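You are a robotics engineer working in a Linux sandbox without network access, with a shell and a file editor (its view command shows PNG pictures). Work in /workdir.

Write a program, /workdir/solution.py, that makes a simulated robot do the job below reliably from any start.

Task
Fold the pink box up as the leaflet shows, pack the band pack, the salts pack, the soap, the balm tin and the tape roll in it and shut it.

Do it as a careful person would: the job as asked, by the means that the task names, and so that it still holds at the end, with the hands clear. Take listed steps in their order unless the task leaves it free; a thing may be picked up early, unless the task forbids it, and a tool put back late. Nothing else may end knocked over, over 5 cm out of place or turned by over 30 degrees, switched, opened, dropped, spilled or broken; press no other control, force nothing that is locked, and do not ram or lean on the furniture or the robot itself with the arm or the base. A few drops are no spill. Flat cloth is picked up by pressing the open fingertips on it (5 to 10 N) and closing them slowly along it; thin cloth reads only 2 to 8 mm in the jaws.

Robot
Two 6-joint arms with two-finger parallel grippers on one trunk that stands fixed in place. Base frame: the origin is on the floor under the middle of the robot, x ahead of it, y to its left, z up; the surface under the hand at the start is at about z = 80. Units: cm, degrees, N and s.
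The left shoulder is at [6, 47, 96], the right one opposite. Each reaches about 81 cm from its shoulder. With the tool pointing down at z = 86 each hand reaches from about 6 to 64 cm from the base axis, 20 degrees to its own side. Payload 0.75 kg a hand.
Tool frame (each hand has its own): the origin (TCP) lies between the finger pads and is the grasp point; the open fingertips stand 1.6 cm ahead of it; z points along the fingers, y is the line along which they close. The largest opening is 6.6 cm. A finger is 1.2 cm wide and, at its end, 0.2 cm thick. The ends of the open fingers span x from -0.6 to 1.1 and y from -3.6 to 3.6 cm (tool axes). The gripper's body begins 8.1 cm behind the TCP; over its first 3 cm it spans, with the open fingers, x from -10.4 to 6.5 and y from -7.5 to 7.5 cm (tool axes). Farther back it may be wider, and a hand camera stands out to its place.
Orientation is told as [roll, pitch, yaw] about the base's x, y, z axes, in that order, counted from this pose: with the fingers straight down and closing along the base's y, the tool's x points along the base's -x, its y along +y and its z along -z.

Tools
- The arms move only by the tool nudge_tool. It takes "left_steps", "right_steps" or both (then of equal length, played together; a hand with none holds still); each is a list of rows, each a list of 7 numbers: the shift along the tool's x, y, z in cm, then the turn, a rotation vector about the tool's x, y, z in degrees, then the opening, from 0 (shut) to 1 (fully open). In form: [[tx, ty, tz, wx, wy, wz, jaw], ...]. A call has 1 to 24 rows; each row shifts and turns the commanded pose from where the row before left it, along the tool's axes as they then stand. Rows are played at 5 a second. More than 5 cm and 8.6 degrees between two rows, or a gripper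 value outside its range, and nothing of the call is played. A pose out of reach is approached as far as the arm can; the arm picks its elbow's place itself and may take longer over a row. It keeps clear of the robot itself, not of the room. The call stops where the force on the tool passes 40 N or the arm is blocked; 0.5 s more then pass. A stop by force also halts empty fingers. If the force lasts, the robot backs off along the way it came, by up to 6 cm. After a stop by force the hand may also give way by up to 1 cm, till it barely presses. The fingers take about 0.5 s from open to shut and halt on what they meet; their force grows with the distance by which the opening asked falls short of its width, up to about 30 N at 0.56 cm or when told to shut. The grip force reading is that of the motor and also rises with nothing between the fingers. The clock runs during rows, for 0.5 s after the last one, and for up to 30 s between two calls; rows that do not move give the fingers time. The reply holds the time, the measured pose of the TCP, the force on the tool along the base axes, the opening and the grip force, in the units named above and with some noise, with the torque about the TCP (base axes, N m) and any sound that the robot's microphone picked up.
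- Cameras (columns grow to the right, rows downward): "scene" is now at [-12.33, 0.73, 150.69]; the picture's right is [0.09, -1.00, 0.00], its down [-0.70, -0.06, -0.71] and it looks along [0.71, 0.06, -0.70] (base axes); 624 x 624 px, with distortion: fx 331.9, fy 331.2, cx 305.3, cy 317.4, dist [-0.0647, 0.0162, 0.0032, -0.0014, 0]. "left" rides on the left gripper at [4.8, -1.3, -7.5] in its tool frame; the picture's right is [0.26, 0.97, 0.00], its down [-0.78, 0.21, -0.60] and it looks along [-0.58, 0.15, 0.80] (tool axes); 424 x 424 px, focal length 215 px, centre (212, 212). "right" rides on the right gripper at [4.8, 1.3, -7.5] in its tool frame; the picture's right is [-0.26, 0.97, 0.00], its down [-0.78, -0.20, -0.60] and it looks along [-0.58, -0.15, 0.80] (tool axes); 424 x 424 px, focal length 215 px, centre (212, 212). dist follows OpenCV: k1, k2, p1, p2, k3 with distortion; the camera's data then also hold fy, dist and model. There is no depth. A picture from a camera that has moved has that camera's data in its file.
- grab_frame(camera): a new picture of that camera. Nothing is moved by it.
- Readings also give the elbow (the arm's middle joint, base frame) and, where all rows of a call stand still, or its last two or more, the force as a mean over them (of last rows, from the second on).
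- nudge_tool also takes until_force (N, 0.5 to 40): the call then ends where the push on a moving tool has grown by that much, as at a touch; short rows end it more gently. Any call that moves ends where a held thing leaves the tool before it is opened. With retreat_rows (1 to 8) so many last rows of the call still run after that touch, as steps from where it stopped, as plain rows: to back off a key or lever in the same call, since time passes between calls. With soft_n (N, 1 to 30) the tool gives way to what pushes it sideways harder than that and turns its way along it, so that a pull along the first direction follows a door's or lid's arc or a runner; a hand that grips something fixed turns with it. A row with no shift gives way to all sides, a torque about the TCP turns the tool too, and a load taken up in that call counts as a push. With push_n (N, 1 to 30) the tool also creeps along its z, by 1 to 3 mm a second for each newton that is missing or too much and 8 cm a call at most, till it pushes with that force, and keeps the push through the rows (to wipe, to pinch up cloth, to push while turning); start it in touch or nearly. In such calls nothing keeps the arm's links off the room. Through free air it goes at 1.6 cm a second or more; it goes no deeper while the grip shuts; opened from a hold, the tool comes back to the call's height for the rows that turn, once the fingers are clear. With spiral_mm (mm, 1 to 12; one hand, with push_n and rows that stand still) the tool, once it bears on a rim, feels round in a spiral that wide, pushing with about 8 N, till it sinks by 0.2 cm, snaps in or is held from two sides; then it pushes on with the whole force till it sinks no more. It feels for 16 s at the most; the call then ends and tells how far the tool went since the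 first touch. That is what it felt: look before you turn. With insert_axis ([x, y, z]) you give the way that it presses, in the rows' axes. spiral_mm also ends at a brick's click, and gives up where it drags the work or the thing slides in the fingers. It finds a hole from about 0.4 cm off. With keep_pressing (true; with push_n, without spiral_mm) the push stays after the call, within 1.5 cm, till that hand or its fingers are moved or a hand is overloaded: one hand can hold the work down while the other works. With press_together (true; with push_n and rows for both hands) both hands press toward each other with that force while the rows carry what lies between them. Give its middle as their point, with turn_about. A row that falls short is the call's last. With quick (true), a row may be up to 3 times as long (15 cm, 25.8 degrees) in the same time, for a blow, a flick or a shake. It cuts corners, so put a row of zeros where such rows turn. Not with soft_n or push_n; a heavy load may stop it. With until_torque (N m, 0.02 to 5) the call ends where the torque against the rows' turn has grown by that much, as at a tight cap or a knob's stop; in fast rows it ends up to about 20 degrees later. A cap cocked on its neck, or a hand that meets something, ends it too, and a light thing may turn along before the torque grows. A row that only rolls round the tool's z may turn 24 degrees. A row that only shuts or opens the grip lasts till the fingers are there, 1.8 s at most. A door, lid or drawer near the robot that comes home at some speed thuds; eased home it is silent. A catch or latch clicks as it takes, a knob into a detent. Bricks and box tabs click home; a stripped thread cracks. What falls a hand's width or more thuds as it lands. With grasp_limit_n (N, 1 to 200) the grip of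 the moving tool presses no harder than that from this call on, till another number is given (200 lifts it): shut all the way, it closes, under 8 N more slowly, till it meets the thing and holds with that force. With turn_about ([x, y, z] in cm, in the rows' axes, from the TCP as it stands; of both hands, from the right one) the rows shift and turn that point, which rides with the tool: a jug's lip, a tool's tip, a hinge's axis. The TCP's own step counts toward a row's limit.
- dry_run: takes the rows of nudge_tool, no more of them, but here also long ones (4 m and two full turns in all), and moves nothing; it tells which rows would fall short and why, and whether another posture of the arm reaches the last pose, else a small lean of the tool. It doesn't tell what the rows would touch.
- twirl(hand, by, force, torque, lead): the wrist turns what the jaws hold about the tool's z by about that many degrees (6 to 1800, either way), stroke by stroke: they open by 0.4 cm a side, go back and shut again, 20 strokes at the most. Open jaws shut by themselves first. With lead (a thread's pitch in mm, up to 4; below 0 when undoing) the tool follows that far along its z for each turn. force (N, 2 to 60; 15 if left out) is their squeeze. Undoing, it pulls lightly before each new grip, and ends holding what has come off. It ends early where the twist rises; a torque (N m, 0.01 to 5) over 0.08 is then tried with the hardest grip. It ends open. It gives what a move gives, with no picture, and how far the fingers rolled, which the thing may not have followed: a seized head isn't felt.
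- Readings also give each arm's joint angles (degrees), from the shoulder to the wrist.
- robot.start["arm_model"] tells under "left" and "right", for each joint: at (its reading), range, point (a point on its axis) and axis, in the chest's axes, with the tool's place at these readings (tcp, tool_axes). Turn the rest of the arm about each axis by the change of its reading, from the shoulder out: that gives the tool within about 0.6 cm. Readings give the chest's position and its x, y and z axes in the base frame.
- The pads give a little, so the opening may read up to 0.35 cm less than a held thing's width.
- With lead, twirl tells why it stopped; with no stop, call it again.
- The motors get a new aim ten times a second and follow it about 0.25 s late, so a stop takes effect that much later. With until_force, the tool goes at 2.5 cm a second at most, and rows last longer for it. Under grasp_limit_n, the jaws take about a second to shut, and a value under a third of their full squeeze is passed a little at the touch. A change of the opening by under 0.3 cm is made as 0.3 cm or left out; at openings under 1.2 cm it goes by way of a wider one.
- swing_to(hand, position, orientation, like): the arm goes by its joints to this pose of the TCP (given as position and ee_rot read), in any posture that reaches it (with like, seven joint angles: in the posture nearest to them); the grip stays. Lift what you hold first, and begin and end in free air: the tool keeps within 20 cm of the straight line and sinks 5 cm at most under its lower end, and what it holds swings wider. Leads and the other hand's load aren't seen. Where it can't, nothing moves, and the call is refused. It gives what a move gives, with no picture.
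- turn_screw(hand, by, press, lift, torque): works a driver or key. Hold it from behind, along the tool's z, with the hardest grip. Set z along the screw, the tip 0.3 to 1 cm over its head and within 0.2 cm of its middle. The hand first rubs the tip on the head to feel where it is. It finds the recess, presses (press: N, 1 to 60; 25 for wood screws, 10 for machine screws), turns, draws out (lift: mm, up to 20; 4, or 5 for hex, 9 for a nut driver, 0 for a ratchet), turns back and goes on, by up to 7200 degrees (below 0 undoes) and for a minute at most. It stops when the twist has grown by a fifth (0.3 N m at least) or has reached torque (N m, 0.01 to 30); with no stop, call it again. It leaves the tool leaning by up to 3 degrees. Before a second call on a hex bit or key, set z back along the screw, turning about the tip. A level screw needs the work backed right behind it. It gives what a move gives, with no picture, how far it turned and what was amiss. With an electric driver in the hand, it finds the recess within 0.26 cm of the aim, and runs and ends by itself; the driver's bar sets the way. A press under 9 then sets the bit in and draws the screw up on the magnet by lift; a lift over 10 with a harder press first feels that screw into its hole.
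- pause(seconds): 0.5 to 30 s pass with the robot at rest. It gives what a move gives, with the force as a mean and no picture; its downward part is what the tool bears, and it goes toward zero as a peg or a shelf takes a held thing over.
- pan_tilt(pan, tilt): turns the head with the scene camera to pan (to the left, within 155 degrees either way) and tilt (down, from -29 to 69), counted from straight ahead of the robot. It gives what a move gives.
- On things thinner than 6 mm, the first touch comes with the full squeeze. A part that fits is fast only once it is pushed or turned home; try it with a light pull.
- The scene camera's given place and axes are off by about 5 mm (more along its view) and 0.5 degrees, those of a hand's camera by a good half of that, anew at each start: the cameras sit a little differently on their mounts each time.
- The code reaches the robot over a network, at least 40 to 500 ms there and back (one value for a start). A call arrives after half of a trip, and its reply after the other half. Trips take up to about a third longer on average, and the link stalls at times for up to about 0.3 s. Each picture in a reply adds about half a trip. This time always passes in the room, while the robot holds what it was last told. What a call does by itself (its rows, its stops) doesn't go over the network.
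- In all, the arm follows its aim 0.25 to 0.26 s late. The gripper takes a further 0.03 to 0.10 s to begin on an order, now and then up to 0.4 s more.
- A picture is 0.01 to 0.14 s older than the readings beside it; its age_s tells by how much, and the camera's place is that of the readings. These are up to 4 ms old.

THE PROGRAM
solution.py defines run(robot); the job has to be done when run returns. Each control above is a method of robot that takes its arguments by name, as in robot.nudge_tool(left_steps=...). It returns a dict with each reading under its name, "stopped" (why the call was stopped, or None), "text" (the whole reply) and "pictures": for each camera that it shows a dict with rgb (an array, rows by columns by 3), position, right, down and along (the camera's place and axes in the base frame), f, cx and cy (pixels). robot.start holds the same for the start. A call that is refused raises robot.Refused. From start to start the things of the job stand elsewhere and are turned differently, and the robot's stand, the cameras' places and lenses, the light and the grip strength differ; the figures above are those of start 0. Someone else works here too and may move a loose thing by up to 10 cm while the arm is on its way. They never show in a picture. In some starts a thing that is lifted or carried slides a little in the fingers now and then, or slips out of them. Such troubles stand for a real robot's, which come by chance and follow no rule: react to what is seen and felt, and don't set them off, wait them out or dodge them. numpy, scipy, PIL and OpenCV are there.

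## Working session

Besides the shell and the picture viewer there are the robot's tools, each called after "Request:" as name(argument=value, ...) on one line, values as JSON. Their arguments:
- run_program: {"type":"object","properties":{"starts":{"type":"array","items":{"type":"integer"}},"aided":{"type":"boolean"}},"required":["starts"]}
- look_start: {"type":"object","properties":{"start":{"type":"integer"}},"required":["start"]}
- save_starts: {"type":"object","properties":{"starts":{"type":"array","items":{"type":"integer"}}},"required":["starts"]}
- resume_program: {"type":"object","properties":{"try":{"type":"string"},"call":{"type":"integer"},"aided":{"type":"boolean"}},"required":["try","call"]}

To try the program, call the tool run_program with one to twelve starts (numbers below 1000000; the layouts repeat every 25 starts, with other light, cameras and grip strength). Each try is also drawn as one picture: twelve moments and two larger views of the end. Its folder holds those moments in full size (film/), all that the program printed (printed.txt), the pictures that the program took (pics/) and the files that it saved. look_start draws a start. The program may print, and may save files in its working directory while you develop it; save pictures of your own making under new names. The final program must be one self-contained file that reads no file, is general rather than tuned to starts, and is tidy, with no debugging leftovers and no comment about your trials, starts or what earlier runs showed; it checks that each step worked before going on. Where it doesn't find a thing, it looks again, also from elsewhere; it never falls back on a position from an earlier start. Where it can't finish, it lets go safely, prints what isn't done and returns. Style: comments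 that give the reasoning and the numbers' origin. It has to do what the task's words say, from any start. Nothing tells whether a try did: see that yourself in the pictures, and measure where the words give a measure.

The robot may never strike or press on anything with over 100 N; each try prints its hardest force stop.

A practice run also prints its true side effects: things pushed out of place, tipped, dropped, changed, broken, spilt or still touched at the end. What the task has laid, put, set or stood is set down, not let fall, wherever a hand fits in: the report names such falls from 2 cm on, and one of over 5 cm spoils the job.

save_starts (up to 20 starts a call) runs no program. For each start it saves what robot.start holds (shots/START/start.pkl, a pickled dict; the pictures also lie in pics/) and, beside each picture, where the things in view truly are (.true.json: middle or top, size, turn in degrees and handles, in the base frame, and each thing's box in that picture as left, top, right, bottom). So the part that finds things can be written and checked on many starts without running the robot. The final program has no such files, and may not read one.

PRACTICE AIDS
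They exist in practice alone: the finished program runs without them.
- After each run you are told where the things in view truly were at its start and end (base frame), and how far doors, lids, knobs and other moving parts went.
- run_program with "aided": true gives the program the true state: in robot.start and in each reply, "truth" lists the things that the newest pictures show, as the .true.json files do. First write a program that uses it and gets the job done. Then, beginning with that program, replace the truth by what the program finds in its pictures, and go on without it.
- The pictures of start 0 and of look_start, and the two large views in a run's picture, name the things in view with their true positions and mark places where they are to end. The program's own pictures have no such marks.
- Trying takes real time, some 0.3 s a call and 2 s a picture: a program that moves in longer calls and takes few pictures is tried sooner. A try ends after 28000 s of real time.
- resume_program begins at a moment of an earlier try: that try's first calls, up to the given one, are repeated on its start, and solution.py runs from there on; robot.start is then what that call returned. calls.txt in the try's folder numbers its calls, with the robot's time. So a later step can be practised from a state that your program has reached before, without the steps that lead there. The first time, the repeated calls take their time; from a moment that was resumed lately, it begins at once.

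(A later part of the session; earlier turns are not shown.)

```bash
cd /workdir && cat src/00_head.py src/10_arm.py src/20_model.py
```

```text
import math
import re

import cv2
import numpy as np
from scipy.spatial.transform import Rotation

TABLE = 80.0            # height of the bench top, cm
OPEN = 6.6              # largest opening of the jaws, cm
TIP = np.array([0.3, 0.0, 1.6])         # midway between the fingertips, in tool axes
DOWN = np.diag([-1.0, 1.0, -1.0])       # tool axes at orientation [0, 0, 0]
X, Y, Z = np.eye(3)


class Trouble(Exception):
    """A step did not work and cannot be put right."""


# ---------------------------------------------------------------- geometry

def rot(v):
    """Rotation matrix of a rotation vector in radians."""
    a = math.sqrt(v[0] * v[0] + v[1] * v[1] + v[2] * v[2])
    if a < 1e-12:
        return np.eye(3)
    x, y, z = v[0] / a, v[1] / a, v[2] / a
    c, s = math.cos(a), math.sin(a)
    k = 1 - c
    return np.array([[c + x * x * k, x * y * k - z * s, x * z * k + y * s],
                     [x * y * k + z * s, c + y * y * k, y * z * k - x * s],
                     [x * z * k - y * s, y * z * k + x * s, c + z * z * k]])


def turn(axis, degrees):
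    return rot(unit(axis) * math.radians(degrees))


def rotvec(R):
    return Rotation.from_matrix(R).as_rotvec()


def unit(v):
    v = np.asarray(v, float)
    return v / np.linalg.norm(v)


def orthonormal(R):
    u, _, vt = np.linalg.svd(R)
    return u @ vt


def wrap(degrees, period=360.0):
    return (degrees + period / 2) % period - period / 2


def vec(*values):
    return np.array(values, float)


# ---------------------------------------------------------------- the arms

MOVING = [0, 1, 3, 4, 5, 6]     # the third of the seven listed joints is rigid
STIFFNESS = 100 * vec(140, 280, 240, 30, 50, 20)     # N cm a radian, from pressing on the bench


class Chain:
    """Kinematics of one arm, from robot.start["arm_model"]."""

    def __init__(self, model, chest):
        self.at = np.radians(np.array(model["at"])[MOVING])
        self.range = np.radians(np.array(model["range"])[MOVING])
        self.point = np.array(model["point"])[MOVING] + chest
        self.axis = np.array([unit(model["axis"][j]) for j in MOVING])
        self.tcp = np.array(model["tcp"]) + chest
        self.R = orthonormal(np.array(model["tool_axes"]).T)
        self.shoulder = self.point[1]

    def forward(self, q):
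        """TCP, tool axes, joint axes and joint places at the joint angles q."""
        R, t = np.eye(3), np.zeros(3)
        axes, points = [], []
        for a, p, d in zip(self.axis, self.point, q - self.at):
            axes.append(R @ a)
            points.append(R @ p + t)
            step = rot(a * d)
            R, t = R @ step, R @ (p - step @ p) + t
        return R @ self.tcp + t, R @ self.R, np.array(axes), np.array(points)

    def inverse(self, p, R, q):
        """Joint angles near q for a pose, and by how much they miss it (cm)."""
        q = q.copy()
        for _ in range(40):
            p1, R1, axes, points = self.forward(q)
            # A turn counts with the 20 cm from the wrist to the TCP.
            miss = np.r_[p - p1, 20 * rotvec(R @ R1.T)]
            if np.abs(miss).max() < 2e-3:
                break
            J = np.vstack([np.cross(axes, p1 - points).T, 20 * axes.T])
            d = np.linalg.solve(J.T @ J + 0.3 * np.eye(6), J.T @ miss)
            q = np.clip(q + d * min(1, 0.4 / (np.abs(d).max() + 1e-12)), *self.range.T)
        return q, float(np.linalg.norm(miss))


class Pose:
    """The place of the point midway between the fingertips, the tool's axes, the opening (cm).

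    press (N) is the push down on the bench; squeeze (cm) is how far the opening that is
    asked for falls short of the true one.
    """

    def __init__(self, tip, R, gap, press=0.0, squeeze=0.0):
        self.tip, self.R, self.gap = np.array(tip, float), R, gap
        self.press, self.squeeze = press, squeeze

    def but(self, shift=0.0, **changes):
        other = Pose(**dict(vars(self), **changes))
        other.tip += shift
        return other

    def toward(self, other, f):
        blend = {k: (1 - f) * v + f * getattr(other, k) for k, v in vars(self).items()}
        return Pose(**dict(blend, R=rot(f * rotvec(other.R @ self.R.T)) @ self.R))


class Arm:
    """One arm, driven in true coordinates.

    Two things stand between a command and the fingertips. Each joint trails its
    command by a dead band, which is learnt from the readings and added ahead of time.
    And the readings are off by a turn and a shift, which the hand camera measures.
    """

    def __init__(self, robot, name):
        self.robot, self.name = robot, name
        start = robot.start
        self.chain = Chain(start["arm_model"][name], np.array(start["chest position"]))
        self.take(start)
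        self.command = self.chain.forward(self.q)[:2]
        self.q_command = self.q.copy()
        self.learnt = np.zeros((2, 6))
        self.twist, self.offset = np.eye(3), np.zeros(3)    # true pose from read pose
        self.mount = np.zeros(3)        # the camera's true place less its given one, tool axes
        self.goal = self.pose()

    def take(self, reply):
        self.reply = reply
        self.read_p = np.array(reply[self.name + "_position"], float)
        self.read_R = Rotation.from_euler(
            "xyz", reply[self.name + "_ee_rot"], degrees=True).as_matrix() @ DOWN
        self.width = reply[self.name + "_grip_width"]
        rough = np.radians(np.array(reply[self.name + "_joint angles"])[MOVING])
        self.q = self.chain.inverse(self.read_p, self.read_R, rough)[0]

    def pose(self):
        R = self.twist @ self.read_R
        return Pose(self.read_p + self.offset + R @ TIP, R, self.width)

    def solve(self, pose, q):
        return self.chain.inverse(pose.tip - pose.R @ TIP - self.offset, self.twist.T @ pose.R, q)

    def load(self, pose, q):
        """Lead of the command over each joint that makes the pose's push."""
        tcp, R, axes, points = self.chain.forward(q)
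        return -pose.press * np.cross(axes, tcp + R @ TIP - points)[:, 2] / STIFFNESS

    def band(self, q):
        """Lead of the command over each joint as it moves down (row 0) or up (row 1).

        Measured in slow steps. The shoulder's friction grows with the arm's reach.
        """
        wrist = self.chain.forward(q)[3][4]
        reach = np.linalg.norm((wrist - self.chain.shoulder)[:2])
        lift = max(0.7, 1.4 + 0.06 * (reach - 38))
        return self.learnt + np.radians([[-0.2, -lift, -0.5, -0.35, -0.45, -0.3],
                                         [0.2, 0.6, 0.55, 0.35, 0.45, 0.3]])

    def plan(self, poses, speed):
        """Rows that lead through the poses; a row takes 0.2 s and speed is in cm/s."""
        path, last = [], self.goal
        for pose in poses:
            # A turn moves the wrist, 20 cm behind the tips, about 0.35 cm a degree.
            angle = math.degrees(np.linalg.norm(rotvec(pose.R @ last.R.T)))
            way = np.linalg.norm(pose.tip - last.tip)
            n = max(1, math.ceil(max(way, 0.2 * angle) / (0.2 * speed) - 0.01),
                    math.ceil(angle / 6.5), math.ceil(way / 3))
            path += [last.toward(pose, (i + 1) / n) for i in range(n)]
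            last = pose
        rows, states = [], []
        q, (p0, R0) = self.q, self.command
        lead = self.q_command - q - self.load(self.goal, q)
        rising, turned = False, q[1]
        for pose in path:
            q1, miss = self.solve(pose, q)
            if miss > 0.1 or q1[2] < math.radians(12):
                raise Trouble("a pose is out of the %s arm's reach" % self.name)
            band = self.band(q1)
            moves = np.abs(q1 - q) > math.radians(0.05)
            lead = np.where(moves, np.where(q1 > q, band[1], band[0]), np.clip(lead, *band))
            if not -math.radians(0.25) < q1[1] - turned < math.radians(0.05):
                rising, turned = q1[1] < turned, q1[1]
            if pose.press > 0:
                # A shoulder at rest would swallow the push, and a rising one, given its
                # whole lead, would lift the fingertip off: both err toward pressing harder.
                lead[1] = band[0, 1] * max(0.25, 1 - pose.press / 13) if rising else band[1, 1]
            q_command = q1 + lead + self.load(pose, q1)
            q = np.where(moves, q1, q)
            p1, R1 = self.chain.forward(q_command)[:2]
            spin = rotvec(R0.T @ R1)
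            n = max(math.ceil(np.linalg.norm(p1 - p0) / 4.9),
                    math.ceil(math.degrees(np.linalg.norm(spin)) / 8.5), 1)
            for i in range(n):
                Ri = R0 @ rot(spin * i / n)
                rows.append([float(v) for v in (*(Ri.T @ (p1 - p0) / n), *np.degrees(spin / n),
                                                min(1.0, max(0.0, (pose.gap - pose.squeeze) / OPEN)))])
                states.append((q_command, pose))
            p0, R0 = p1, R1
        return rows, states

    def posture(self, pose):
        """Joint angles for a pose, with the elbow up and the wrist bent down."""
        q = np.radians([30.0, 25, 95, 0, 55, 30])
        level = Pose(pose.tip, DOWN, 0)
        pointing = rotvec(Rotation.align_vectors(pose.R[:, 2], -Z)[0].as_matrix())
        for f in (0.0, 0.35, 0.7, 1.0):
            q = self.solve(level.but(R=rot(f * pointing) @ DOWN), q)[0]
        _, R, axes, _ = self.chain.forward(q)
        q[5] = math.radians(wrap(math.degrees(q[5] + rotvec(self.twist.T @ pose.R @ R.T) @ axes[5])))
        return self.solve(pose, q)

    def ease(self, poses):
        """Degrees left to the nearest awkward posture along a path; below 0 it is no good.

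        Awkward are a joint's stop, an elbow near straight and a wrist near straight,
        where the forearm and the hand would have to spin against each other.
        """
        q, miss = self.posture(poses[0])
        least = math.inf
        for pose in poses:
            q, miss = self.solve(pose, q)
            if miss > 0.1:
                return -90 - miss
            a, (low, high) = np.degrees(q), np.degrees(self.chain.range.T)
            least = min(least, (a - low).min() - 6, (high - a).min() - 6, a[2] - 22, abs(a[4]) - 14)
        return least

    def travel(self, pose, over, speed=22.0):
        """Go to a pose through free air, with the fingertips at the height over or higher."""
        start = self.goal.but(press=0.0, squeeze=0.0)
        up, down = (p.but(Z * max(0.0, over - p.tip[2])) for p in (start, pose))
        q0, (q1, miss) = self.solve(up, self.q)[0], self.posture(down)
        if miss > 0.1:
            raise Trouble("a pose is out of the %s arm's reach" % self.name)
        # The joints are blended, so that the hand rolls the way its stops allow.
        n = 1 + int(np.abs(q1 - q0).max() / math.radians(20))
        path = [up] if up.tip[2] > start.tip[2] + 0.2 else []
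        for f in np.arange(1, n + 1) / n:
            R = self.twist @ self.chain.forward(q0 + f * (q1 - q0))[1]
            path.append(up.toward(down, f).but(R=R))
        if down.tip[2] > pose.tip[2] + 0.2:
            path.append(pose)
        if not self.move(*path, speed=speed):
            raise Trouble("the %s arm met something on its way" % self.name)

    def move(self, *poses, speed=12.0, rest=0, carrying=False, **options):
        """Go through the poses; rest adds so many rows that stand still.

        Returns whether it got through. The robot also stops when a grip goes slack,
        which matters only while it is carrying something.
        """
        rows, states = self.plan(poses, speed)
        rows += [[0.0] * 6 + rows[-1][6:]] * rest
        states += states[-1:] * rest
        for i in range(0, len(rows), 24):
            self.take(self.robot.nudge_tool(**{self.name + "_steps": rows[i:i + 24]}, **options))
            self.q_command, self.goal = states[min(i + 24, len(rows)) - 1]
            self.command = self.chain.forward(self.q_command)[:2]
            stopped = self.reply["stopped"]
            if stopped or "out of reach" in self.reply["text"]:
                # The robot has dropped its command and holds where it is.
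                self.q_command = self.q.copy()
                self.command = self.chain.forward(self.q)[:2]
                self.goal = self.pose().but(gap=self.goal.gap)
                slack = re.search(r"row (\d+).*left the tool", stopped or "")
                if carrying or not slack:
                    return False
                left_over = [pose for _, pose in states[i + int(slack.group(1)) - 1:]]
                return self.move(*left_over, speed=speed, **options)
        return True

    def settle(self, within=0.08, tries=4):
        """Close in on the goal in free air, and learn the dead bands on the way."""
        for _ in range(tries):
            now = self.pose()
            angle = np.linalg.norm(rotvec(self.goal.R @ now.R.T))
            if np.linalg.norm(now.tip - self.goal.tip) + 3 * angle < within + 0.02:
                return
            before = self.q
            wanted = self.solve(self.goal, before)[0] - before
            self.move(self.goal)
            band, lead = self.band(self.q), self.q_command - self.q
            for j in np.flatnonzero(np.abs(wanted) > math.radians(0.05)):
                side = int(wanted[j] > 0)
                self.learnt[side, j] += 0.7 * np.clip(lead[j] - band[side, j], -0.01, 0.01)

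    def wait(self, seconds):
        self.take(self.robot.pause(seconds=seconds))

    def grip(self, gap, **options):
        return self.move(self.goal.but(gap=gap), **options)


# ---------------------------------------------------------------- the blank

# The blank in its own frame, in cm, measured on pictures of it: the origin is under the
# middle of the floor, y points to the lid and x along the front wall. Panels that come
# in pairs end in "-" or "+" after the sign of their x.
CARD = 0.3
HALF_X, FRONT_Y, BACK_Y = 11.15, -8.17, 8.15        # the creases round the floor
WALL = 4.9
EAR_Y, TOP_Y, INNER_Y, INNER_END = 7.83, -13.07, -13.73, -18.5
LID_Y, LID_X, FLAP_Y, FLAP_END, WING_END = 13.06, 10.78, 28.35, 32.4, 14.9


class Panel:
    """A stiff panel. Its outline starts with the two ends of its crease."""

    def __init__(self, parent, outline, joined=(), marks=()):
        self.parent, self.outline = parent, np.array(outline, float)
        a, b = self.outline[:2]
        along = unit(b - a)
        out = vec(-along[1], along[0])
        if out @ (self.outline.mean(0) - a) < 0:
            out = -out
        self.pivot = vec(*(a + b) / 2, CARD / 2)
        self.out = vec(*out, 0)
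        self.axis = np.cross(self.out, Z)       # a positive angle lifts the panel
        self.length = ((self.outline - a) @ out).max()
        self.hull = cv2.convexHull(self.outline.astype(np.float32))[:, 0].astype(float)
        # Cut edges and creases, each as two ends and the direction away from the card.
        self.cuts, self.creases = [], []
        for i, a in enumerate(self.outline):
            b = self.outline[(i + 1) % len(self.outline)]
            n = unit(vec(b[1] - a[1], a[0] - b[0]))
            if n @ (a - self.outline.mean(0)) < 0:
                n = -n
            if i == 0 and parent:
                self.creases.append((a, b, n))
            elif i not in joined:
                self.cuts.append((a, b, n))
        self.cuts += [tuple(np.array(v, float) for v in mark) for mark in marks]


def make_panels():
    def across(x0, y0, x1, y1):
        return [(-x0, y0), (x0, y0), (x1, y1), (-x1, y1)]

    slots = [mark for s in (-1, 1) for mark in (
        ((4.25 * s, -7.37), (7.85 * s, -7.37), (0, -1)),
        ((4.25 * s, -7.82), (7.85 * s, -7.82), (0, 1)))]
    panels = {
        "floor": Panel(None, across(HALF_X, FRONT_Y, HALF_X, BACK_Y), range(4), slots),
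        "front": Panel("floor", across(11.28, FRONT_Y, 11.28, TOP_Y), [2]),
        "top": Panel("front", across(10.8, TOP_Y, 10.78, INNER_Y), [2]),
        "inner": Panel("top", across(10.78, INNER_Y, 10.55, INNER_END), [2], [
            ((x0, y), (x1, y), (0, -1)) for x0, x1, y in (
                (-10.5, -7.9, INNER_END), (-7.5, -4.6, -18.8), (-4.2, 4.2, INNER_END),
                (4.6, 7.5, -18.8), (7.9, 10.5, INNER_END))]),
        "back": Panel("floor", across(11.25, BACK_Y, 11.25, LID_Y), [2]),
        "lid": Panel("back", across(LID_X, LID_Y, LID_X, FLAP_Y), range(4)),
        "flap": Panel("lid", across(10.35, FLAP_Y, 9.2, FLAP_END))}
    for s, tag in ((-1, "-"), (1, "+")):
        def mirrored(*points):
            return [(s * x, y) for x, y in points]
        panels["side" + tag] = Panel("floor", mirrored(
            (HALF_X, -EAR_Y), (HALF_X, EAR_Y), (16.07, EAR_Y), (16.07, -EAR_Y)), [1, 3])
        panels["front ear" + tag] = Panel("side" + tag, mirrored(
            (11.42, -EAR_Y), (15.95, -EAR_Y), (15.9, -11.9), (14.9, -13.85), (11.42, -13.85)))
        panels["back ear" + tag] = Panel("side" + tag, mirrored(
            (11.5, EAR_Y), (15.95, EAR_Y), (15.9, 11.5), (14.95, 13.4), (11.5, 13.4)))
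        panels["wing" + tag] = Panel("lid", mirrored(
            (LID_X, 13.55), (LID_X, 27.6), (WING_END, 26.1), (WING_END, 18.3), (13.9, 16.0),
            (12.6, 14.45)))
    return panels


PANELS = make_panels()
HINGES = [name for name in PANELS if name != "floor"]


class Box:
    """Where the blank lies and how far each crease is folded (degrees)."""

    def __init__(self, x, y, yaw):
        self.p, self.R = vec(x, y, TABLE), turn(Z, yaw)
        self.angle = dict.fromkeys(HINGES, 0.0)

    def copy(self, **angles):
        other = Box(0, 0, 0)
        other.p, other.R, other.angle = self.p.copy(), self.R.copy(), dict(self.angle, **angles)
        return other

    @property
    def yaw(self):
        return math.degrees(math.atan2(self.R[1, 0], self.R[0, 0]))

    def at(self, x, y, z=0.0):
        return self.p + self.R @ vec(x, y, z)

    def frames(self):
        """For each panel the turn and shift that take its flat points to the base frame."""
        frames = {"floor": (self.R, self.p)}
        for name in HINGES:
            panel = PANELS[name]
            R, t = frames[panel.parent]
            fold = turn(panel.axis, self.angle[name])
            frames[name] = (R @ fold, R @ (panel.pivot - fold @ panel.pivot) + t)
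        return frames
```

```bash
cd /workdir && cat src/40_moves.py src/50_job.py
```

```text
# ---------------------------------------------------------------- ways to fold a crease

def sin(degrees):
    return math.sin(math.radians(degrees))


def cos(degrees):
    return math.cos(math.radians(degrees))


def heading(degrees):
    return vec(cos(degrees), sin(degrees))


def ramp(a, b, rows):
    """From one pose to another in so many rows."""
    return [a.toward(b, (i + 1) / rows) for i in range(rows)]


class Section:
    """Hand poses in an upright plane: u runs from the origin along out, v up from the bench.

    The fingers close in that plane. side (+1 or -1) says on which side of it the hand's
    camera is, and lean tips the hand out of it, about the line between the fingertips.
    """

    def __init__(self, origin, out, side=1, lean=0.0):
        self.origin, self.out = vec(*origin[:2], TABLE), unit(out * vec(1, 1, 0))
        self.axis = np.cross(self.out, Z)
        x = side * self.axis
        self.R = turn(self.out, lean) @ np.array([x, np.cross(-Z, x), -Z]).T

    def pose(self, u, v, tilt, gap, press=0.0, squeeze=0.0):
        """The inner fingertip is at (u, v); a positive tilt lifts the outer one."""
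        T = turn(self.axis, tilt)
        tip = self.origin + u * self.out + v * Z + gap / 2 * (T @ self.out)
        return Pose(tip, T @ self.R, gap, press, squeeze)

    def bearing(self, inset, tilt, gap, press, squeeze=0.0):
        """The inner fingertip bears on the card at inset from the crease."""
        return self.pose(-inset, tip_height(tilt), tilt, gap, press, squeeze)


def tip_height(tilt):
    """Of a fingertip's inner corner on the card: tips are 0.2 cm thick, and touch 0.1 cm early."""
    return CARD + 0.1 + 0.2 * sin(max(tilt, 0))


def stroke_path(length, inset, start, end, tilt):
    """Fold angle, tilt and opening of the hand, step by step, from start to end.

    The inner fingertip holds the card down and the outer finger has the panel's edge.
    While the panel is within 45 degrees of the closing line, the pad's friction (about
    0.85) locks the edge on the finger, and only tilting the hand carries it up. After
    that the edge slides, and closing the jaws does the rest. Past 55 degrees of tilt
    the gripper's body would near the bench, so a flat panel takes several strokes.
    """
    def edge(angle):
        return vec(inset, CARD / 2 - tip_height(tilt)) + length * heading(angle)

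    depth = edge(start) @ heading(tilt + 90)        # of the edge, up the finger
    steps, sliding = [], False
    for angle in np.append(np.arange(start, end - 3, 7.0), end):
        e = edge(angle)
        if not sliding:
            tilt = math.degrees(math.atan2(e[1], e[0]) - math.asin(depth / np.linalg.norm(e)))
            sliding = angle - tilt > 45
            if tilt > 55:
                break
        else:
            tilt = max(tilt, min(tilt + 5, 45.0))
        if angle - tilt <= 90:
            gap = e @ heading(tilt) + CARD / 2 * sin(angle - tilt)
        elif e @ heading(tilt) > 0.1:
            # The fingertip has taken over from the finger's face and pushes on the panel.
            gap = (e @ heading(angle - 90) + CARD / 2) / sin(angle - tilt)
        else:
            break                                   # the edge has met the inner finger
        steps.append((angle, tilt, gap, sliding))
    return steps


def spring_back(angle):
    """Where a crease comes to rest after being bent so far; it keeps more if held."""
    return max(0.0, 0.55 * (angle - 13))


def front_profile(wall, inner, reach):
    """Points of the front wall's outer face in its section: (u, v) of the wall's top, of
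    the inner wall's top, and of the inner wall at reach from its top.

    wall and inner are the directions of the two walls; the strip between them halves the turn.
    """
    top = vec(0, CARD / 2) + WALL * heading(wall)
    strip = (wall + inner) / 2
    knee = top + (TOP_Y - INNER_Y) * heading(strip)
    return [point + CARD / 2 * heading(normal - 90) for point, normal in (
        (top, wall), (knee, strip), (knee + reach * heading(inner), inner))]
# ---------------------------------------------------------------- the job

PRESS = 12.0        # N on the fingertip that holds the card down; its friction must bear PINCH
PINCH = 9.0         # N between the fingers while they carry a panel by its edge
CLEAR = TABLE + 9   # fingertips this high pass over every wall but the upright lid


class Job:
    def __init__(self, robot):
        self.robot = robot
        self.left, self.right = Arm(robot, "left"), Arm(robot, "right")
        self.box = None

    # ------------------------------------------------------------ folding

    def across(self, name, side=1, lean=0.0, beyond=0.0):
        """The section through the middle of a crease, or of a line so far beyond it."""
        panel = PANELS[name]
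        R, t = self.box.frames()[panel.parent]
        middle = panel.pivot + beyond * panel.out
        if name.startswith("wing"):
            middle[1] = 22.2        # the wing's edge is straight only from 18.3 to 26.1
        return Section(R @ middle + t, R @ panel.out, side, lean)

    def grasp_for(self, name, tilts):
        """Side and lean with which the arm gets through the tilts at its ease."""
        def merit(grasp):
            section = self.across(name, *grasp)
            ease = self.left.ease([section.bearing(1.5, t, 6.0, 0) for t in tilts])
            return min(ease, 8) - abs(grasp[1]) / 5 + ease / 100
        return max(((side, lean) for side in (1, -1) for lean in (0, 14, -14, 24, -24)), key=merit)

    def stroke(self, section, length, start, end, inset, hold, tilt):
        """One pinch of a panel between its edge and the card inside its crease.

        Returns by how many degrees a flat panel wants another tilt at the next try.
        """
        arm = self.left
        flat = start < 9
        # A flat panel's edge is held by the last millimetre or two of the fingertip, and
        # a hard pinch would squeeze it out.
        self.variant = getattr(self, "variant", int(abs(self.box.p[0]) * 100)) + flat
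        rows, pinch = ((2, 7.0), (1, 7.0), (2, 4.5), (1, 10.0))[self.variant % 4] if flat else (1, PINCH)
        press = PRESS
        inset = min(inset, OPEN - 0.55 - length * cos(start) - CARD / 2 * sin(start))
        steps = stroke_path(length, inset, start, end, tilt)
        # The outer finger comes down well outside the panel, and then moves in.
        wide = min(1.2, max(0.0, inset - 0.6)) if start > 35 else 1.2
        arm.move(section.pose(wide - inset, 6.5, tilt, OPEN), section.pose(wide - inset, 1.6, tilt, OPEN),
                 section.pose(-inset, 1.1, tilt, OPEN))
        if start < 20:
            arm.settle(0.12, 2)
        arm.move(*ramp(arm.goal, section.bearing(inset, tilt, OPEN, press), 3))
        spare, amiss = 0.0, 0.0
        if not steps[0][3]:
            # The jaws close till the outer finger has the edge, and tell where it lies.
            before = arm.pose()
            stopped = not arm.move(arm.goal.but(squeeze=OPEN), rest=4, grasp_limit_n=PINCH + 2)
            now = arm.pose()
            slid = (now.tip - before.tip) @ section.out + (before.gap - now.gap) / 2
            spare = now.gap - steps[0][2]
            if start < 4 and spare < -1.2:
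                amiss = -0.5        # the outer fingertip went over the card
            if stopped or start < 4 and slid > 0.9:
                amiss = 0.5         # it stuck on the bench, and the inner one slid
            self.trace("pinch tilt %.1f slid %.2f spare %.2f amiss %.1f" % (tilt, slid, spare, amiss))
            section.origin += section.out * ((now.tip - section.origin) @ section.out - now.gap / 2 + inset)
            arm.goal = section.bearing(inset, tilt, now.gap, press, OPEN)
        if not amiss:
            # While the edge is locked on the finger the jaws keep their force; once it
            # slides, they have to close in step with the arm.
            path = [section.bearing(inset, t, gap + (0 if sliding else spare), press + 2,
                                    0.1 if sliding else 0.7 if angle - t > 28 else OPEN)
                    for angle, t, gap, sliding in steps]
            slow = [pose for i, (a, b) in enumerate(zip(path, path[1:]))
                    for pose in ramp(a, b, 2 if i == 0 else rows if i < 5 else 1)]
            done = arm.move(*ramp(arm.goal, path[0], 2), *slow, speed=6.5, grasp_limit_n=pinch)
            if done and hold:
                arm.wait(hold)
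            self.trace("stroke %.0f>%.0f rows %d pinch %.1f" % (start, steps[-1][0], rows, pinch))
            # The panel is eased back to rest while the blank is still held, or it would jump.
            back = [section.bearing(inset, t, min(OPEN, gap + 0.4), 4) for angle, t, gap, _ in steps
                    if angle > spring_back(steps[-1][0]) - 7]
            if done:
                arm.move(*back[::-1], speed=8)
        # Jaws that open while tilted would drive the lower finger into the bench: lift first.
        lifted = arm.goal.but(0.8 * Z, gap=arm.width, press=0.0, squeeze=0.0)
        arm.move(*ramp(arm.goal.but(gap=arm.width, squeeze=0.0), lifted, 2),
                 lifted.but(1.5 * Z, gap=min(OPEN, arm.width + 1.5)), section.pose(-inset, 7.5, 0, OPEN))
        return amiss

    def fold(self, name, least, end, hold=3.0):
        """Fold a panel till it stays at least so far up, bending it to end for that.

        The card keeps about 0.55 of a fold, and 0.6 of one that is held for some seconds.
        """
        arm = self.left
        crease, hinges, beyond, lead, inset = name, [name], 0.0, 0.0, None
        length = PANELS[name].length
        if name == "inner":         # the two creases of the wall's top act as one between them
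            crease, hinges, beyond, length, inset = "top", ["top", "inner"], 0.33, 5.1, 4.0
        elif name == "front":       # the bent top of the wall serves as its edge
            length, lead, inset = 5.1, 0.0, 2.0
        grasp = self.grasp_for(crease, range(-3, 58, 10))
        arm.travel(self.across(crease, *grasp, beyond).pose(-2, 7.5, 0, OPEN), CLEAR)
        # On a flat panel the outer fingertip has to hover below the card's face: of the
        # 2.6 degrees that the card's thickness makes across the jaws, it takes four fifths.
        dip = -2.0
        for _ in range(16):
            self.look(arm, hinges)
            angle = max(0.0, sum(self.box.angle[h] for h in hinges))
            if angle >= least:
                return
            dip += self.stroke(self.across(crease, *grasp, beyond), length, angle + lead, end + lead,
                               inset or length + 0.2, hold if angle > 22 else 0,
                               min(1.0, dip + angle / 4))
        raise Trouble("the %s panel would not fold" % name)

    def fold_ear(self, name, least=62.0):
        """One fingertip pins the floor in the corner and the other swings the ear round it."""
        arm = self.left
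        sx, sy = (1 if name[-1] == "+" else -1), (1 if name.startswith("back") else -1)

        def path():
            along, inward = self.box.R @ vec(0, -sy, 0), self.box.R @ vec(-sx, 0, 0)
            # The pinning finger also backs the side wall: were that to lean in, the ear
            # would dig into the floor. The finger widens by 2.3 cm toward the camera,
            # which faces the robot, so at the far wall it stands closer and leans.
            side = 1 if np.cross(-along, Z) @ (self.box.R @ X) < 0 else -1
            pin = self.box.at(sx * HALF_X, sy * EAR_Y) + 3.4 * along + (1.2 if sx > 0 else 1.7) * inward
            lean = 7.0 * sy if sx > 0 else 0.0
            return [Section(pin, -cos(a) * along - sin(a) * inward, side, lean).bearing(0, 3, gap, 9)
                    for a, gap in ((55, 6.5), (32, 6.5), (10, 6.5), (-10, 6.1), (-28, 5.3),
                                   (-44, 4.2), (-56, 3.0), (-62, 1.7), (-64, 0.4))]

        for attempt in range(4):
            arm.travel(path()[0].but(7 * Z, press=0), TABLE + 7)
            self.look(arm, [name])
            poses = path()
            arm.move(poses[0].but(6 * Z, press=0), poses[0].but(0.8 * Z, press=0))
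            done = arm.move(*ramp(arm.goal, poses[0], 2), *poses[1:], speed=6, rest=10, grasp_limit_n=9)
            self.trace("ear")
            if done:
                arm.move(*[p.but(press=4) for p in poses[-2:-5:-1]])
            arm.move(arm.goal.but(0.6 * Z, press=0), arm.goal.but(7 * Z, press=0))
            arm.grip(OPEN)
            self.look(arm, [name, "side" + name[-1]])
            if self.box.angle[name] >= least:
                return
        raise Trouble("the %s would not fold" % name)

    def roll_front(self):
        """Raise the front wall and roll its inner wall over the ears till the tabs click.

        The wall springs back, so the right hand holds it up, with the inner wall half
        over, till the left hand has come from pinning the floor and squeezes it home.
        """
        left, right = self.left, self.right

        def section(x, side):
            return Section(self.box.at(x, FRONT_Y), self.box.R @ -Y, side)

        def vee(side, wall, gap, up=3.8, off=0.0, press=0.0):
            """The lower fingertip is on the wall's outer face, so far up it."""
            lower = vec(0, CARD / 2) + up * heading(wall) + (CARD / 2 + off) * heading(wall - 90)
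            return section(-8.5, side).pose(*(lower - gap * heading(tilt)), tilt, gap, press)

        tilt = -42.0
        side = max((1, -1), key=lambda s: right.ease([vee(s, 45, OPEN), vee(s, 90, 2)]))
        print(side, [right.ease([vee(s, 45, OPEN), vee(s, 90, 2)]) for s in (1, -1)])
        pin = Pose(self.box.at(4, 4, CARD), self.box.R @ DOWN, 3.0, PRESS + 3)
        left.travel(pin.but(8 * Z, press=0), CLEAR)
        self.look(left, ["front"])
        pin.tip = self.box.at(4, 4, CARD)
        left.move(pin.but(0.8 * Z, press=0))
        left.move(*ramp(left.goal, pin, 3))
        wall = self.box.angle["front"]
        right.travel(vee(side, wall, OPEN, 9.5, 2.6), TABLE + 8)
        self.look(right, ["front"], first=True)
        gap = 2.8
        right.move(vee(side, wall, gap, 6.5, 0.7))
        right.settle(0.2, 3)
        self.trace("ready", right)
        right.move(vee(side, wall, gap, 3.7, 0.5), speed=4)
        self.trace("vee", right)
        right.move(*[vee(side, a, gap, 3.7, -0.3 * (a > 85)) for a in np.linspace(wall, 90, 6)], speed=4, rest=2)
        self.trace("wall up", right)
        self.snap("right")
        for up in (3.0, 2.3):
            right.move(vee(side, 90, gap, up, -0.3, 3), speed=2, rest=2)
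            self.trace("half over", right)
        self.snap("right"); self.save("half")

        def cage(inner, slack=0.0):
            *corners, touch = front_profile(90, inner, 3.8)
            return section(8.5, self.left_side).pose(touch[0] - slack, touch[1], 0, CARD / 2 - touch[0] + 2 * slack)

        self.left_side = 1 if section(0, 1).R[:, 0] @ X < 0 else -1
        left.move(*ramp(left.goal, pin.but(0.8 * Z, press=0), 2), pin.but(8.5 * Z, press=0))
        self.trace("unpinned")
        wide = cage(215, 1.1)
        left.move(wide.but(6 * Z))
        left.settle(0.15)
        self.snap("left")
        left.move(wide, speed=6, grasp_limit_n=12)
        self.trace("straddled")
        left.move(*[cage(a) for a in (225, 240)], speed=2)
        self.trace("240")
        right.move(vee(side, 90, 4.0, 2.3, 0.5))
        right.move(right.goal.but(-8 * right.goal.R[:, 2]))
        left.move(*[cage(a) for a in (255, 270)], speed=2)
        self.trace("270")
        left.move(left.goal.but(squeeze=OPEN), rest=5, grasp_limit_n=200)
        self.trace("squeezed")
        left.move(left.goal.but(gap=3, squeeze=0))
        left.move(left.goal.but(7 * Z))
        left.grip(OPEN)
        right.travel(Pose([30, -35, 105], DOWN, OPEN), 100)
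        self.look(left, ["front", "top", "inner"])

    def drag(self, x, y, yaw):
        """Slide the blank, with both fingertips pressed on its floor."""
        arm = self.left
        arm.travel(Pose(self.box.at(0, 0, 7), self.box.R @ DOWN, OPEN), TABLE + 7)
        self.look(arm, [])
        start = Pose(self.box.at(0, 0, CARD), self.box.R @ DOWN, OPEN, 8)
        arm.move(start.but(0.8 * Z, press=0))
        arm.move(*ramp(arm.goal, start, 2), start.but(tip=vec(x, y, TABLE + CARD), R=turn(Z, yaw) @ DOWN), speed=5)
        self.trace("dragged")
        arm.move(arm.goal.but(7 * Z, press=0))
        self.box = Box(x, y, yaw)



    def place(self, x, y, yaw):
        """Move the box by its near side wall."""
        arm = self.left
        goal = Box(x, y, yaw)

        def holding(box, side):
            return Section(box.at(-HALF_X, 0), box.R @ -X, side).pose(0, 2.8, 0, 0)

        side = max((1, -1), key=lambda s: arm.ease([holding(b, s) for b in (self.box, goal)]))
        arm.travel(holding(self.box, side).but(5 * Z, gap=OPEN), CLEAR)
        self.look(arm, ["side-"])
        start, end = holding(self.box, side), holding(goal, side)
        lean = self.box.R @ -X * 3.8 * cos(self.box.angle["side-"])
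        arm.move(start.but(lean + 3.5 * Z, gap=5), start.but(lean, gap=5))
        arm.move(start, speed=4, rest=4, grasp_limit_n=14)
        # Lifted a little, the box rubs on the bench with its own weight only.
        arm.move(start.but(0.6 * Z), end.but(0.6 * Z), end, speed=6)
        arm.settle(0.2, 2)
        lean = goal.R @ -X * 3.8 * cos(self.box.angle["side-"])
        arm.move(end.but(lean, gap=5), speed=4)
        arm.move(end.but(lean + 5 * Z, gap=5), end.but(5 * Z, gap=OPEN))
        self.box.p, self.box.R = goal.p, goal.R
        self.look(arm, ["side-"])

    def straighten(self, name):
        """Push a side wall upright, with the floor pinned: its crease's friction keeps it there."""
        arm = self.left
        side = self.grasp_for(name, [3])[0]
        arm.travel(self.across(name, side).pose(-2.8, 8, 0, OPEN), CLEAR)
        self.look(arm, [name])
        section = self.across(name, side)
        arm.move(section.pose(-2.8, 1.1, 4, OPEN))
        arm.move(*ramp(arm.goal, section.bearing(2.8, 4, OPEN, 9), 2), section.bearing(2.8, 4, 2.6, 9), speed=3,
                 rest=5, grasp_limit_n=6)
        self.trace("straight")
        arm.move(section.bearing(2.8, 4, 5.0, 4), section.pose(-2.8, 1.1, 4, OPEN), section.pose(-2.8, 8, 0, OPEN))
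        self.look(arm, [name])
```

```bash
cd /workdir && cat src/dbg.py src/dev_job.py src/x7.py src/x10.py mk.sh last.sh lastn.sh dev.py
```

```text
import pickle, time
np.set_printoptions(precision=2, suppress=True, linewidth=220)
def draw(view, box, k=1.5, text=''):
    im = cv2.resize(view.rgb[..., ::-1].copy(), None, fx=k, fy=k, interpolation=cv2.INTER_CUBIC)
    if box is not None:
        e = Edges(view, box)
        if len(e.uv):
            v, known = e.response(np.array([-1., 0, 1]))
            for uv, c, val, kn in zip(e.uv, e.crease, v.max(1), known[:, 1]):
                col = (128, 128, 128) if not kn else (0, 0, 255) if val < .3 else (255, 100, 0) if c else (0, 200, 0)
                cv2.circle(im, tuple(int(round(x * 8)) for x in (uv + .5) * k - .5), 12, col, -1, cv2.LINE_AA, 3)
    for i, t in enumerate(text.split('\n')):
        cv2.putText(im, t, (3, 14 + 15 * i), 0, .45, (0, 0, 0), 3); cv2.putText(im, t, (3, 14 + 15 * i), 0, .45, (0, 255, 255), 1)
    return im
TRUE = {'left side': 'side-', 'right side': 'side+', 'left front ear': 'front ear-', 'right front ear': 'front ear+', 'left back ear': 'back ear-', 'right back ear': 'back ear+',
        'front wall': 'front', 'wall top': 'top', 'inner wall': 'inner', 'back wall': 'back', 'lid': 'lid', 'lid flap': 'flap', 'left lid wing': 'wing-', 'right lid wing': 'wing+'}
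def true_angles(reply):
    return {TRUE[d['name'][9:]]: d['now'] for d in reply.get('truth', []) if d['name'][9:] in TRUE and d['name'].startswith('pink box')}
def true_box(reply):
    for d in reply.get('truth', []):
        if d['name'] == 'pink box': return d['centre'], d['yaw'], d['tilt']
def brief(a, least=1.5): return ' '.join('%s=%.0f' % (k.replace(' ear', 'E'), v) for k, v in a.items() if abs(v) >= least)
class Counted:
    def __init__(s, robot, n=0): s._r = robot; s.n = n; s.start = robot.start; s.Refused = robot.Refused; s.last = robot.start
    def __getattr__(s, k):
        f = getattr(s._r, k)
        def g(**kw):
            r = f(**kw); s.n += 1; s.last = r
            if r.get('stopped'): print('   STOP', s.n, r['stopped'][:110])
            for l in r['text'].split('\n'):
                if re.search('click|thud|sound|heard|crack|microphone', l) and not l.startswith('truth'): print('   SOUND', s.n, l[:150])
            if 'out of reach' in r['text']: print('   REACH', s.n)
            return r
        return g
KEEP = ('command', 'q_command', 'learnt', 'twist', 'offset', 'mount', 'q')
class Dev(Job):
    def __init__(s, robot):
        super().__init__(Counted(robot)); s.ims = []; s.log = []; s.verbose = False
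        for a in (s.left, s.right):
            def mv(*p, _a=a, _m=a.move, **k):
                r = _m(*p, **k)
                if s.verbose: s.trace('mv%d P%.0f lead%s' % (s.robot.n, _a.goal.press, np.degrees(_a.q_command - _a.q).round(1)), _a)
                return r
            a.move = mv
    def save(s, label):
        st = dict(n=s.robot.n, box=(s.box.p, s.box.R, s.box.angle), arms=[({k: getattr(a, k) for k in KEEP}, vars(a.goal), a.reply['text'] and {k: v for k, v in a.reply.items() if k != 'pictures'}) for a in (s.left, s.right)])
        pickle.dump(st, open('state_%s.pkl' % label, 'wb')); print('== saved', label, 'call', s.robot.n, 't', s.left.reply['time_s'])
    def load(s, run, label):
        st = pickle.load(open('/workdir/runs/%s/state_%s.pkl' % (run, label), 'rb'))
        s.robot.n = st['n']; s.box = Box(0, 0, 0); s.box.p, s.box.R, s.box.angle = st['box']
        for a, (d, g, reply) in zip((s.left, s.right), st['arms']):
            a.take(reply); vars(a).update(d); a.goal = Pose(**g)
    def begin(s):
        st = s.robot.start
        for a in (s.left, s.right): a.mount = find_mount(View(st['pictures'][a.name], a))
        v = View(st['pictures']['scene']); b, _ = find_blank(v)
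        v.spread = np.r_[np.radians([.1] * 3), [.1] * 3]
        s.box = fit([v], b, slide=2, spin=4, reach=(5, 3, 2, 2))
        s.look(s.left, [], first=True, pic=st['pictures']['left'])
        s.right.travel(Pose([30, -35, 105], DOWN, OPEN), 100)
    def look(s, arm, hinges, first=False, pic=None):
        tr = {}; tb = None; before = dict(s.box.angle); guess = s.box.p.copy(), s.box.R.copy()
        if pic is None:
            r = s.robot.grab_frame(camera=arm.name); pic = r['pictures'][arm.name]
            tr = true_angles(r); tb = true_box(r); s.box.angle.update(tr)
            guess = s.box.p.copy(), s.box.R.copy()
            if tb: s.box.p, s.box.R = vec(*tb[0][:2], TABLE), turn(Z, tb[1])
        v = View(pic, arm); v.spread = np.r_[np.radians([4 if first else 1.5] * 3), [.3] * 3]
        s.log.append(dict(pic=pic, reply={k: x for k, x in arm.reply.items() if k != 'pictures'}, arm=arm.name, cal=(arm.twist, arm.offset, arm.mount), p=guess[0], R=guess[1], before=before, true=dict(s.box.angle), tb=tb, hinges=hinges))
        s.box = fit([v], s.box, None, slide=1.5 if first and not tb else .2, spin=3 if first and not tb else .6, reach=(30, 20, 12, 7, 4, 2.5, 2.5))
        if s.box.quality > .5:
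            arm.twist = rot(v.correction()[0]) @ arm.twist; arm.offset = v.pivot - arm.read_p; arm.goal = arm.pose().but(gap=arm.goal.gap)
        print('look', s.robot.n, 'q%.2f' % s.box.quality, s.box.count, 'tw', np.degrees(rotvec(arm.twist)).round(1), 'box', s.box.p[:2].round(1), '%.1f' % s.box.yaw, tb and (tb[0][:2], tb[1]), ' '.join('%s=%.0f' % (h, s.box.angle[h]) for h in hinges))
        s.ims.append(draw(v, s.box, 1.0, str(s.robot.n)))
    def snap(s, cam='scene'):
        r = s.robot.grab_frame(camera=cam); pic = r['pictures'][cam]; im = pic['rgb'][..., ::-1].copy()
        if cam == 'scene':
            u = np.clip(View(pic).project(s.box.at(0, 4, 3)).astype(int), 106, 624 - 106)
            im = cv2.resize(im[u[1] - 106:u[1] + 106, u[0] - 106:u[0] + 106], None, fx=2, fy=2, interpolation=cv2.INTER_CUBIC)
        s.ims.append(im); print('snap', true_box(r), brief(true_angles(r)))
    def trace(s, text, arm=None):
        arm = arm or s.left; r = arm.reply; p, g = arm.pose(), arm.goal
        print('  ', text, 'err', (s.box.R.T @ (p.tip - g.tip)).round(1), 'w%.1f/%.1f' % (arm.width, g.gap), 'gf', r[arm.name + '_finger_force'], 'F', np.round(r[arm.name + '_force']).astype(int), (true_box(r) or [[0]])[0][:2], brief({k: v for k, v in true_angles(r).items() if abs(v - s.box.angle[k]) > 2}, 0))
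    def end(s, n=4):
        ims = s.ims[-12:]
        while len(ims) % n: ims.append(ims[0] * 0)
        if ims: cv2.imwrite('sheet.png', np.vstack([np.hstack(ims[i:i + n]) for i in range(0, len(ims), n)]))
        pickle.dump(s.log, open('log.pkl', 'wb'))
        print(' ' * 2500)
def run(robot):
    J = Dev(robot)
    try: script(J)
    except Exception:
        import traceback; print(traceback.format_exc()[-900:])
    finally: J.end()
def script(J):
    J.begin()
    cx, cy0 = J.box.p[:2]
    near, cy = np.clip(cx, 39.5, 44.5), max(cy0 + 1.5, 22)
    if J.left.ease([J.across('side-', *J.grasp_for('side-', range(-3, 58, 10))).bearing(1.5, t, 6, 0) for t in range(-3, 58, 10)]) < 0:
        J.drag(near, cy, J.box.yaw)
    J.fold('side-', 88, 150, 10); J.save('side-')
    J.place(39.5, cy, 0)
    J.fold('side+', 88, 150, 10); J.save('sides')
    for e in ('front ear+', 'back ear+'): J.fold_ear(e)
    J.place(near, cy, 0)
    for e in ('front ear-', 'back ear-'): J.fold_ear(e)
    J.snap(); J.save('ears')
    J.place(39.5, cy, 0)
    J.fold('inner', 70, 160); J.snap(); J.save('inner')
    J.fold('front', 38, 88); J.snap(); J.save('front')
    J.straighten('side+')
    J.place(39.5, max(22, cy0 - 9.5), 0); J.snap(); J.save('placed')
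    J.roll_front(); J.snap(); J.save('roll')
def script(J):
    J.load('034_start16', 'roll')
    L = J.left
    def ang(t):
        a = true_angles(L.reply); print(t, 'w %.2f gf %.0f' % (L.width, L.reply['left_finger_force']), {k: a.get(k) for k in ('front', 'top', 'inner')})
    for x, v, dt in ((6, 1.0, 0), (-6, 1.0, 0), (0, 1.0, -6), (0, 3.5, 0)):
        s = Section(J.box.at(x, FRONT_Y), J.box.R @ -Y, 1)
        if s.R[:, 0] @ X > 0: s = Section(J.box.at(x, FRONT_Y), J.box.R @ -Y, -1)
        L.travel(s.pose(-2.3, 7, 0, 4), CLEAR)
        L.move(s.pose(-2.3, v, 0, 4)); L.settle(0.15, 2)
        L.move(s.pose(-0.8, v, 0, 1.0, squeeze=1), speed=3, rest=5, grasp_limit_n=200); ang('squeeze')
        if x == 6: print(L.reply['text'][:900])
        if dt: L.move(s.pose(-0.8, v, dt, 1.0, squeeze=1), speed=3, rest=2); ang('tilt')
        L.move(s.pose(-2.3, v, 0, 4), s.pose(-2.3, 7, 0, 4)); ang('free')
    s = Section(J.box.at(6, FRONT_Y), J.box.R @ -Y, 1)
    if s.R[:, 0] @ X > 0: s = Section(J.box.at(6, FRONT_Y), J.box.R @ -Y, -1)
    L.move(s.pose(-0.4, 7, 0, 0)); L.settle(0.1, 2)
    L.move(*ramp(L.goal, s.pose(-0.4, 5.3, 0, 0, 15), 5), rest=3); ang('top pressed')
    L.move(s.pose(-0.4, 8, 0, 0)); ang('free'); L.grip(OPEN); J.snap('left'); J.save('clicked')
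cd /workdir; cat src/[0-5]*.py src/dbg.py src/dev_job.py src/$1.py > solution.py
cd /workdir; d=$(ls -d runs/* | tail -1); echo $d; grep -v '^          *$' $d/printed.txt | cut -c1-260 | tail -${1:-60}; cp $d/sheet.png v/a.png 2>/dev/null
cd /workdir; for d in $(ls -d runs/* | tail -$1); do echo "#### $d"; grep -v '^          *$' $d/printed.txt | grep -E "${3:-.}" | cut -c1-220 | tail -${2:-60}; done
# offline helpers
import glob,pickle,json,sys
for f in sorted(glob.glob('/workdir/src/[0-5]*.py')): exec(compile(open(f).read(),f,'exec'))
exec(open('/workdir/src/dbg.py').read())
def truth(i):
    t={}
    for c in ('scene','left','right'):
        t.update({d['name']:d for d in json.load(open(f'/workdir/shots/{i}/pics/000_{c}.true.json'))['things']})
    return t
class Fake:
    def __init__(s,start): s.start=start
def tile(ims,n,path='/workdir/v/a.png'):
    H=max(i.shape[0] for i in ims);W=max(i.shape[1] for i in ims)
    ims=[np.pad(i,((0,H-i.shape[0]),(0,W-i.shape[1]),(0,0))) for i in ims]
    while len(ims)%n: ims.append(ims[0]*0)
    cv2.imwrite(path,np.vstack([np.hstack(ims[i:i+n]) for i in range(0,len(ims),n)]))
```

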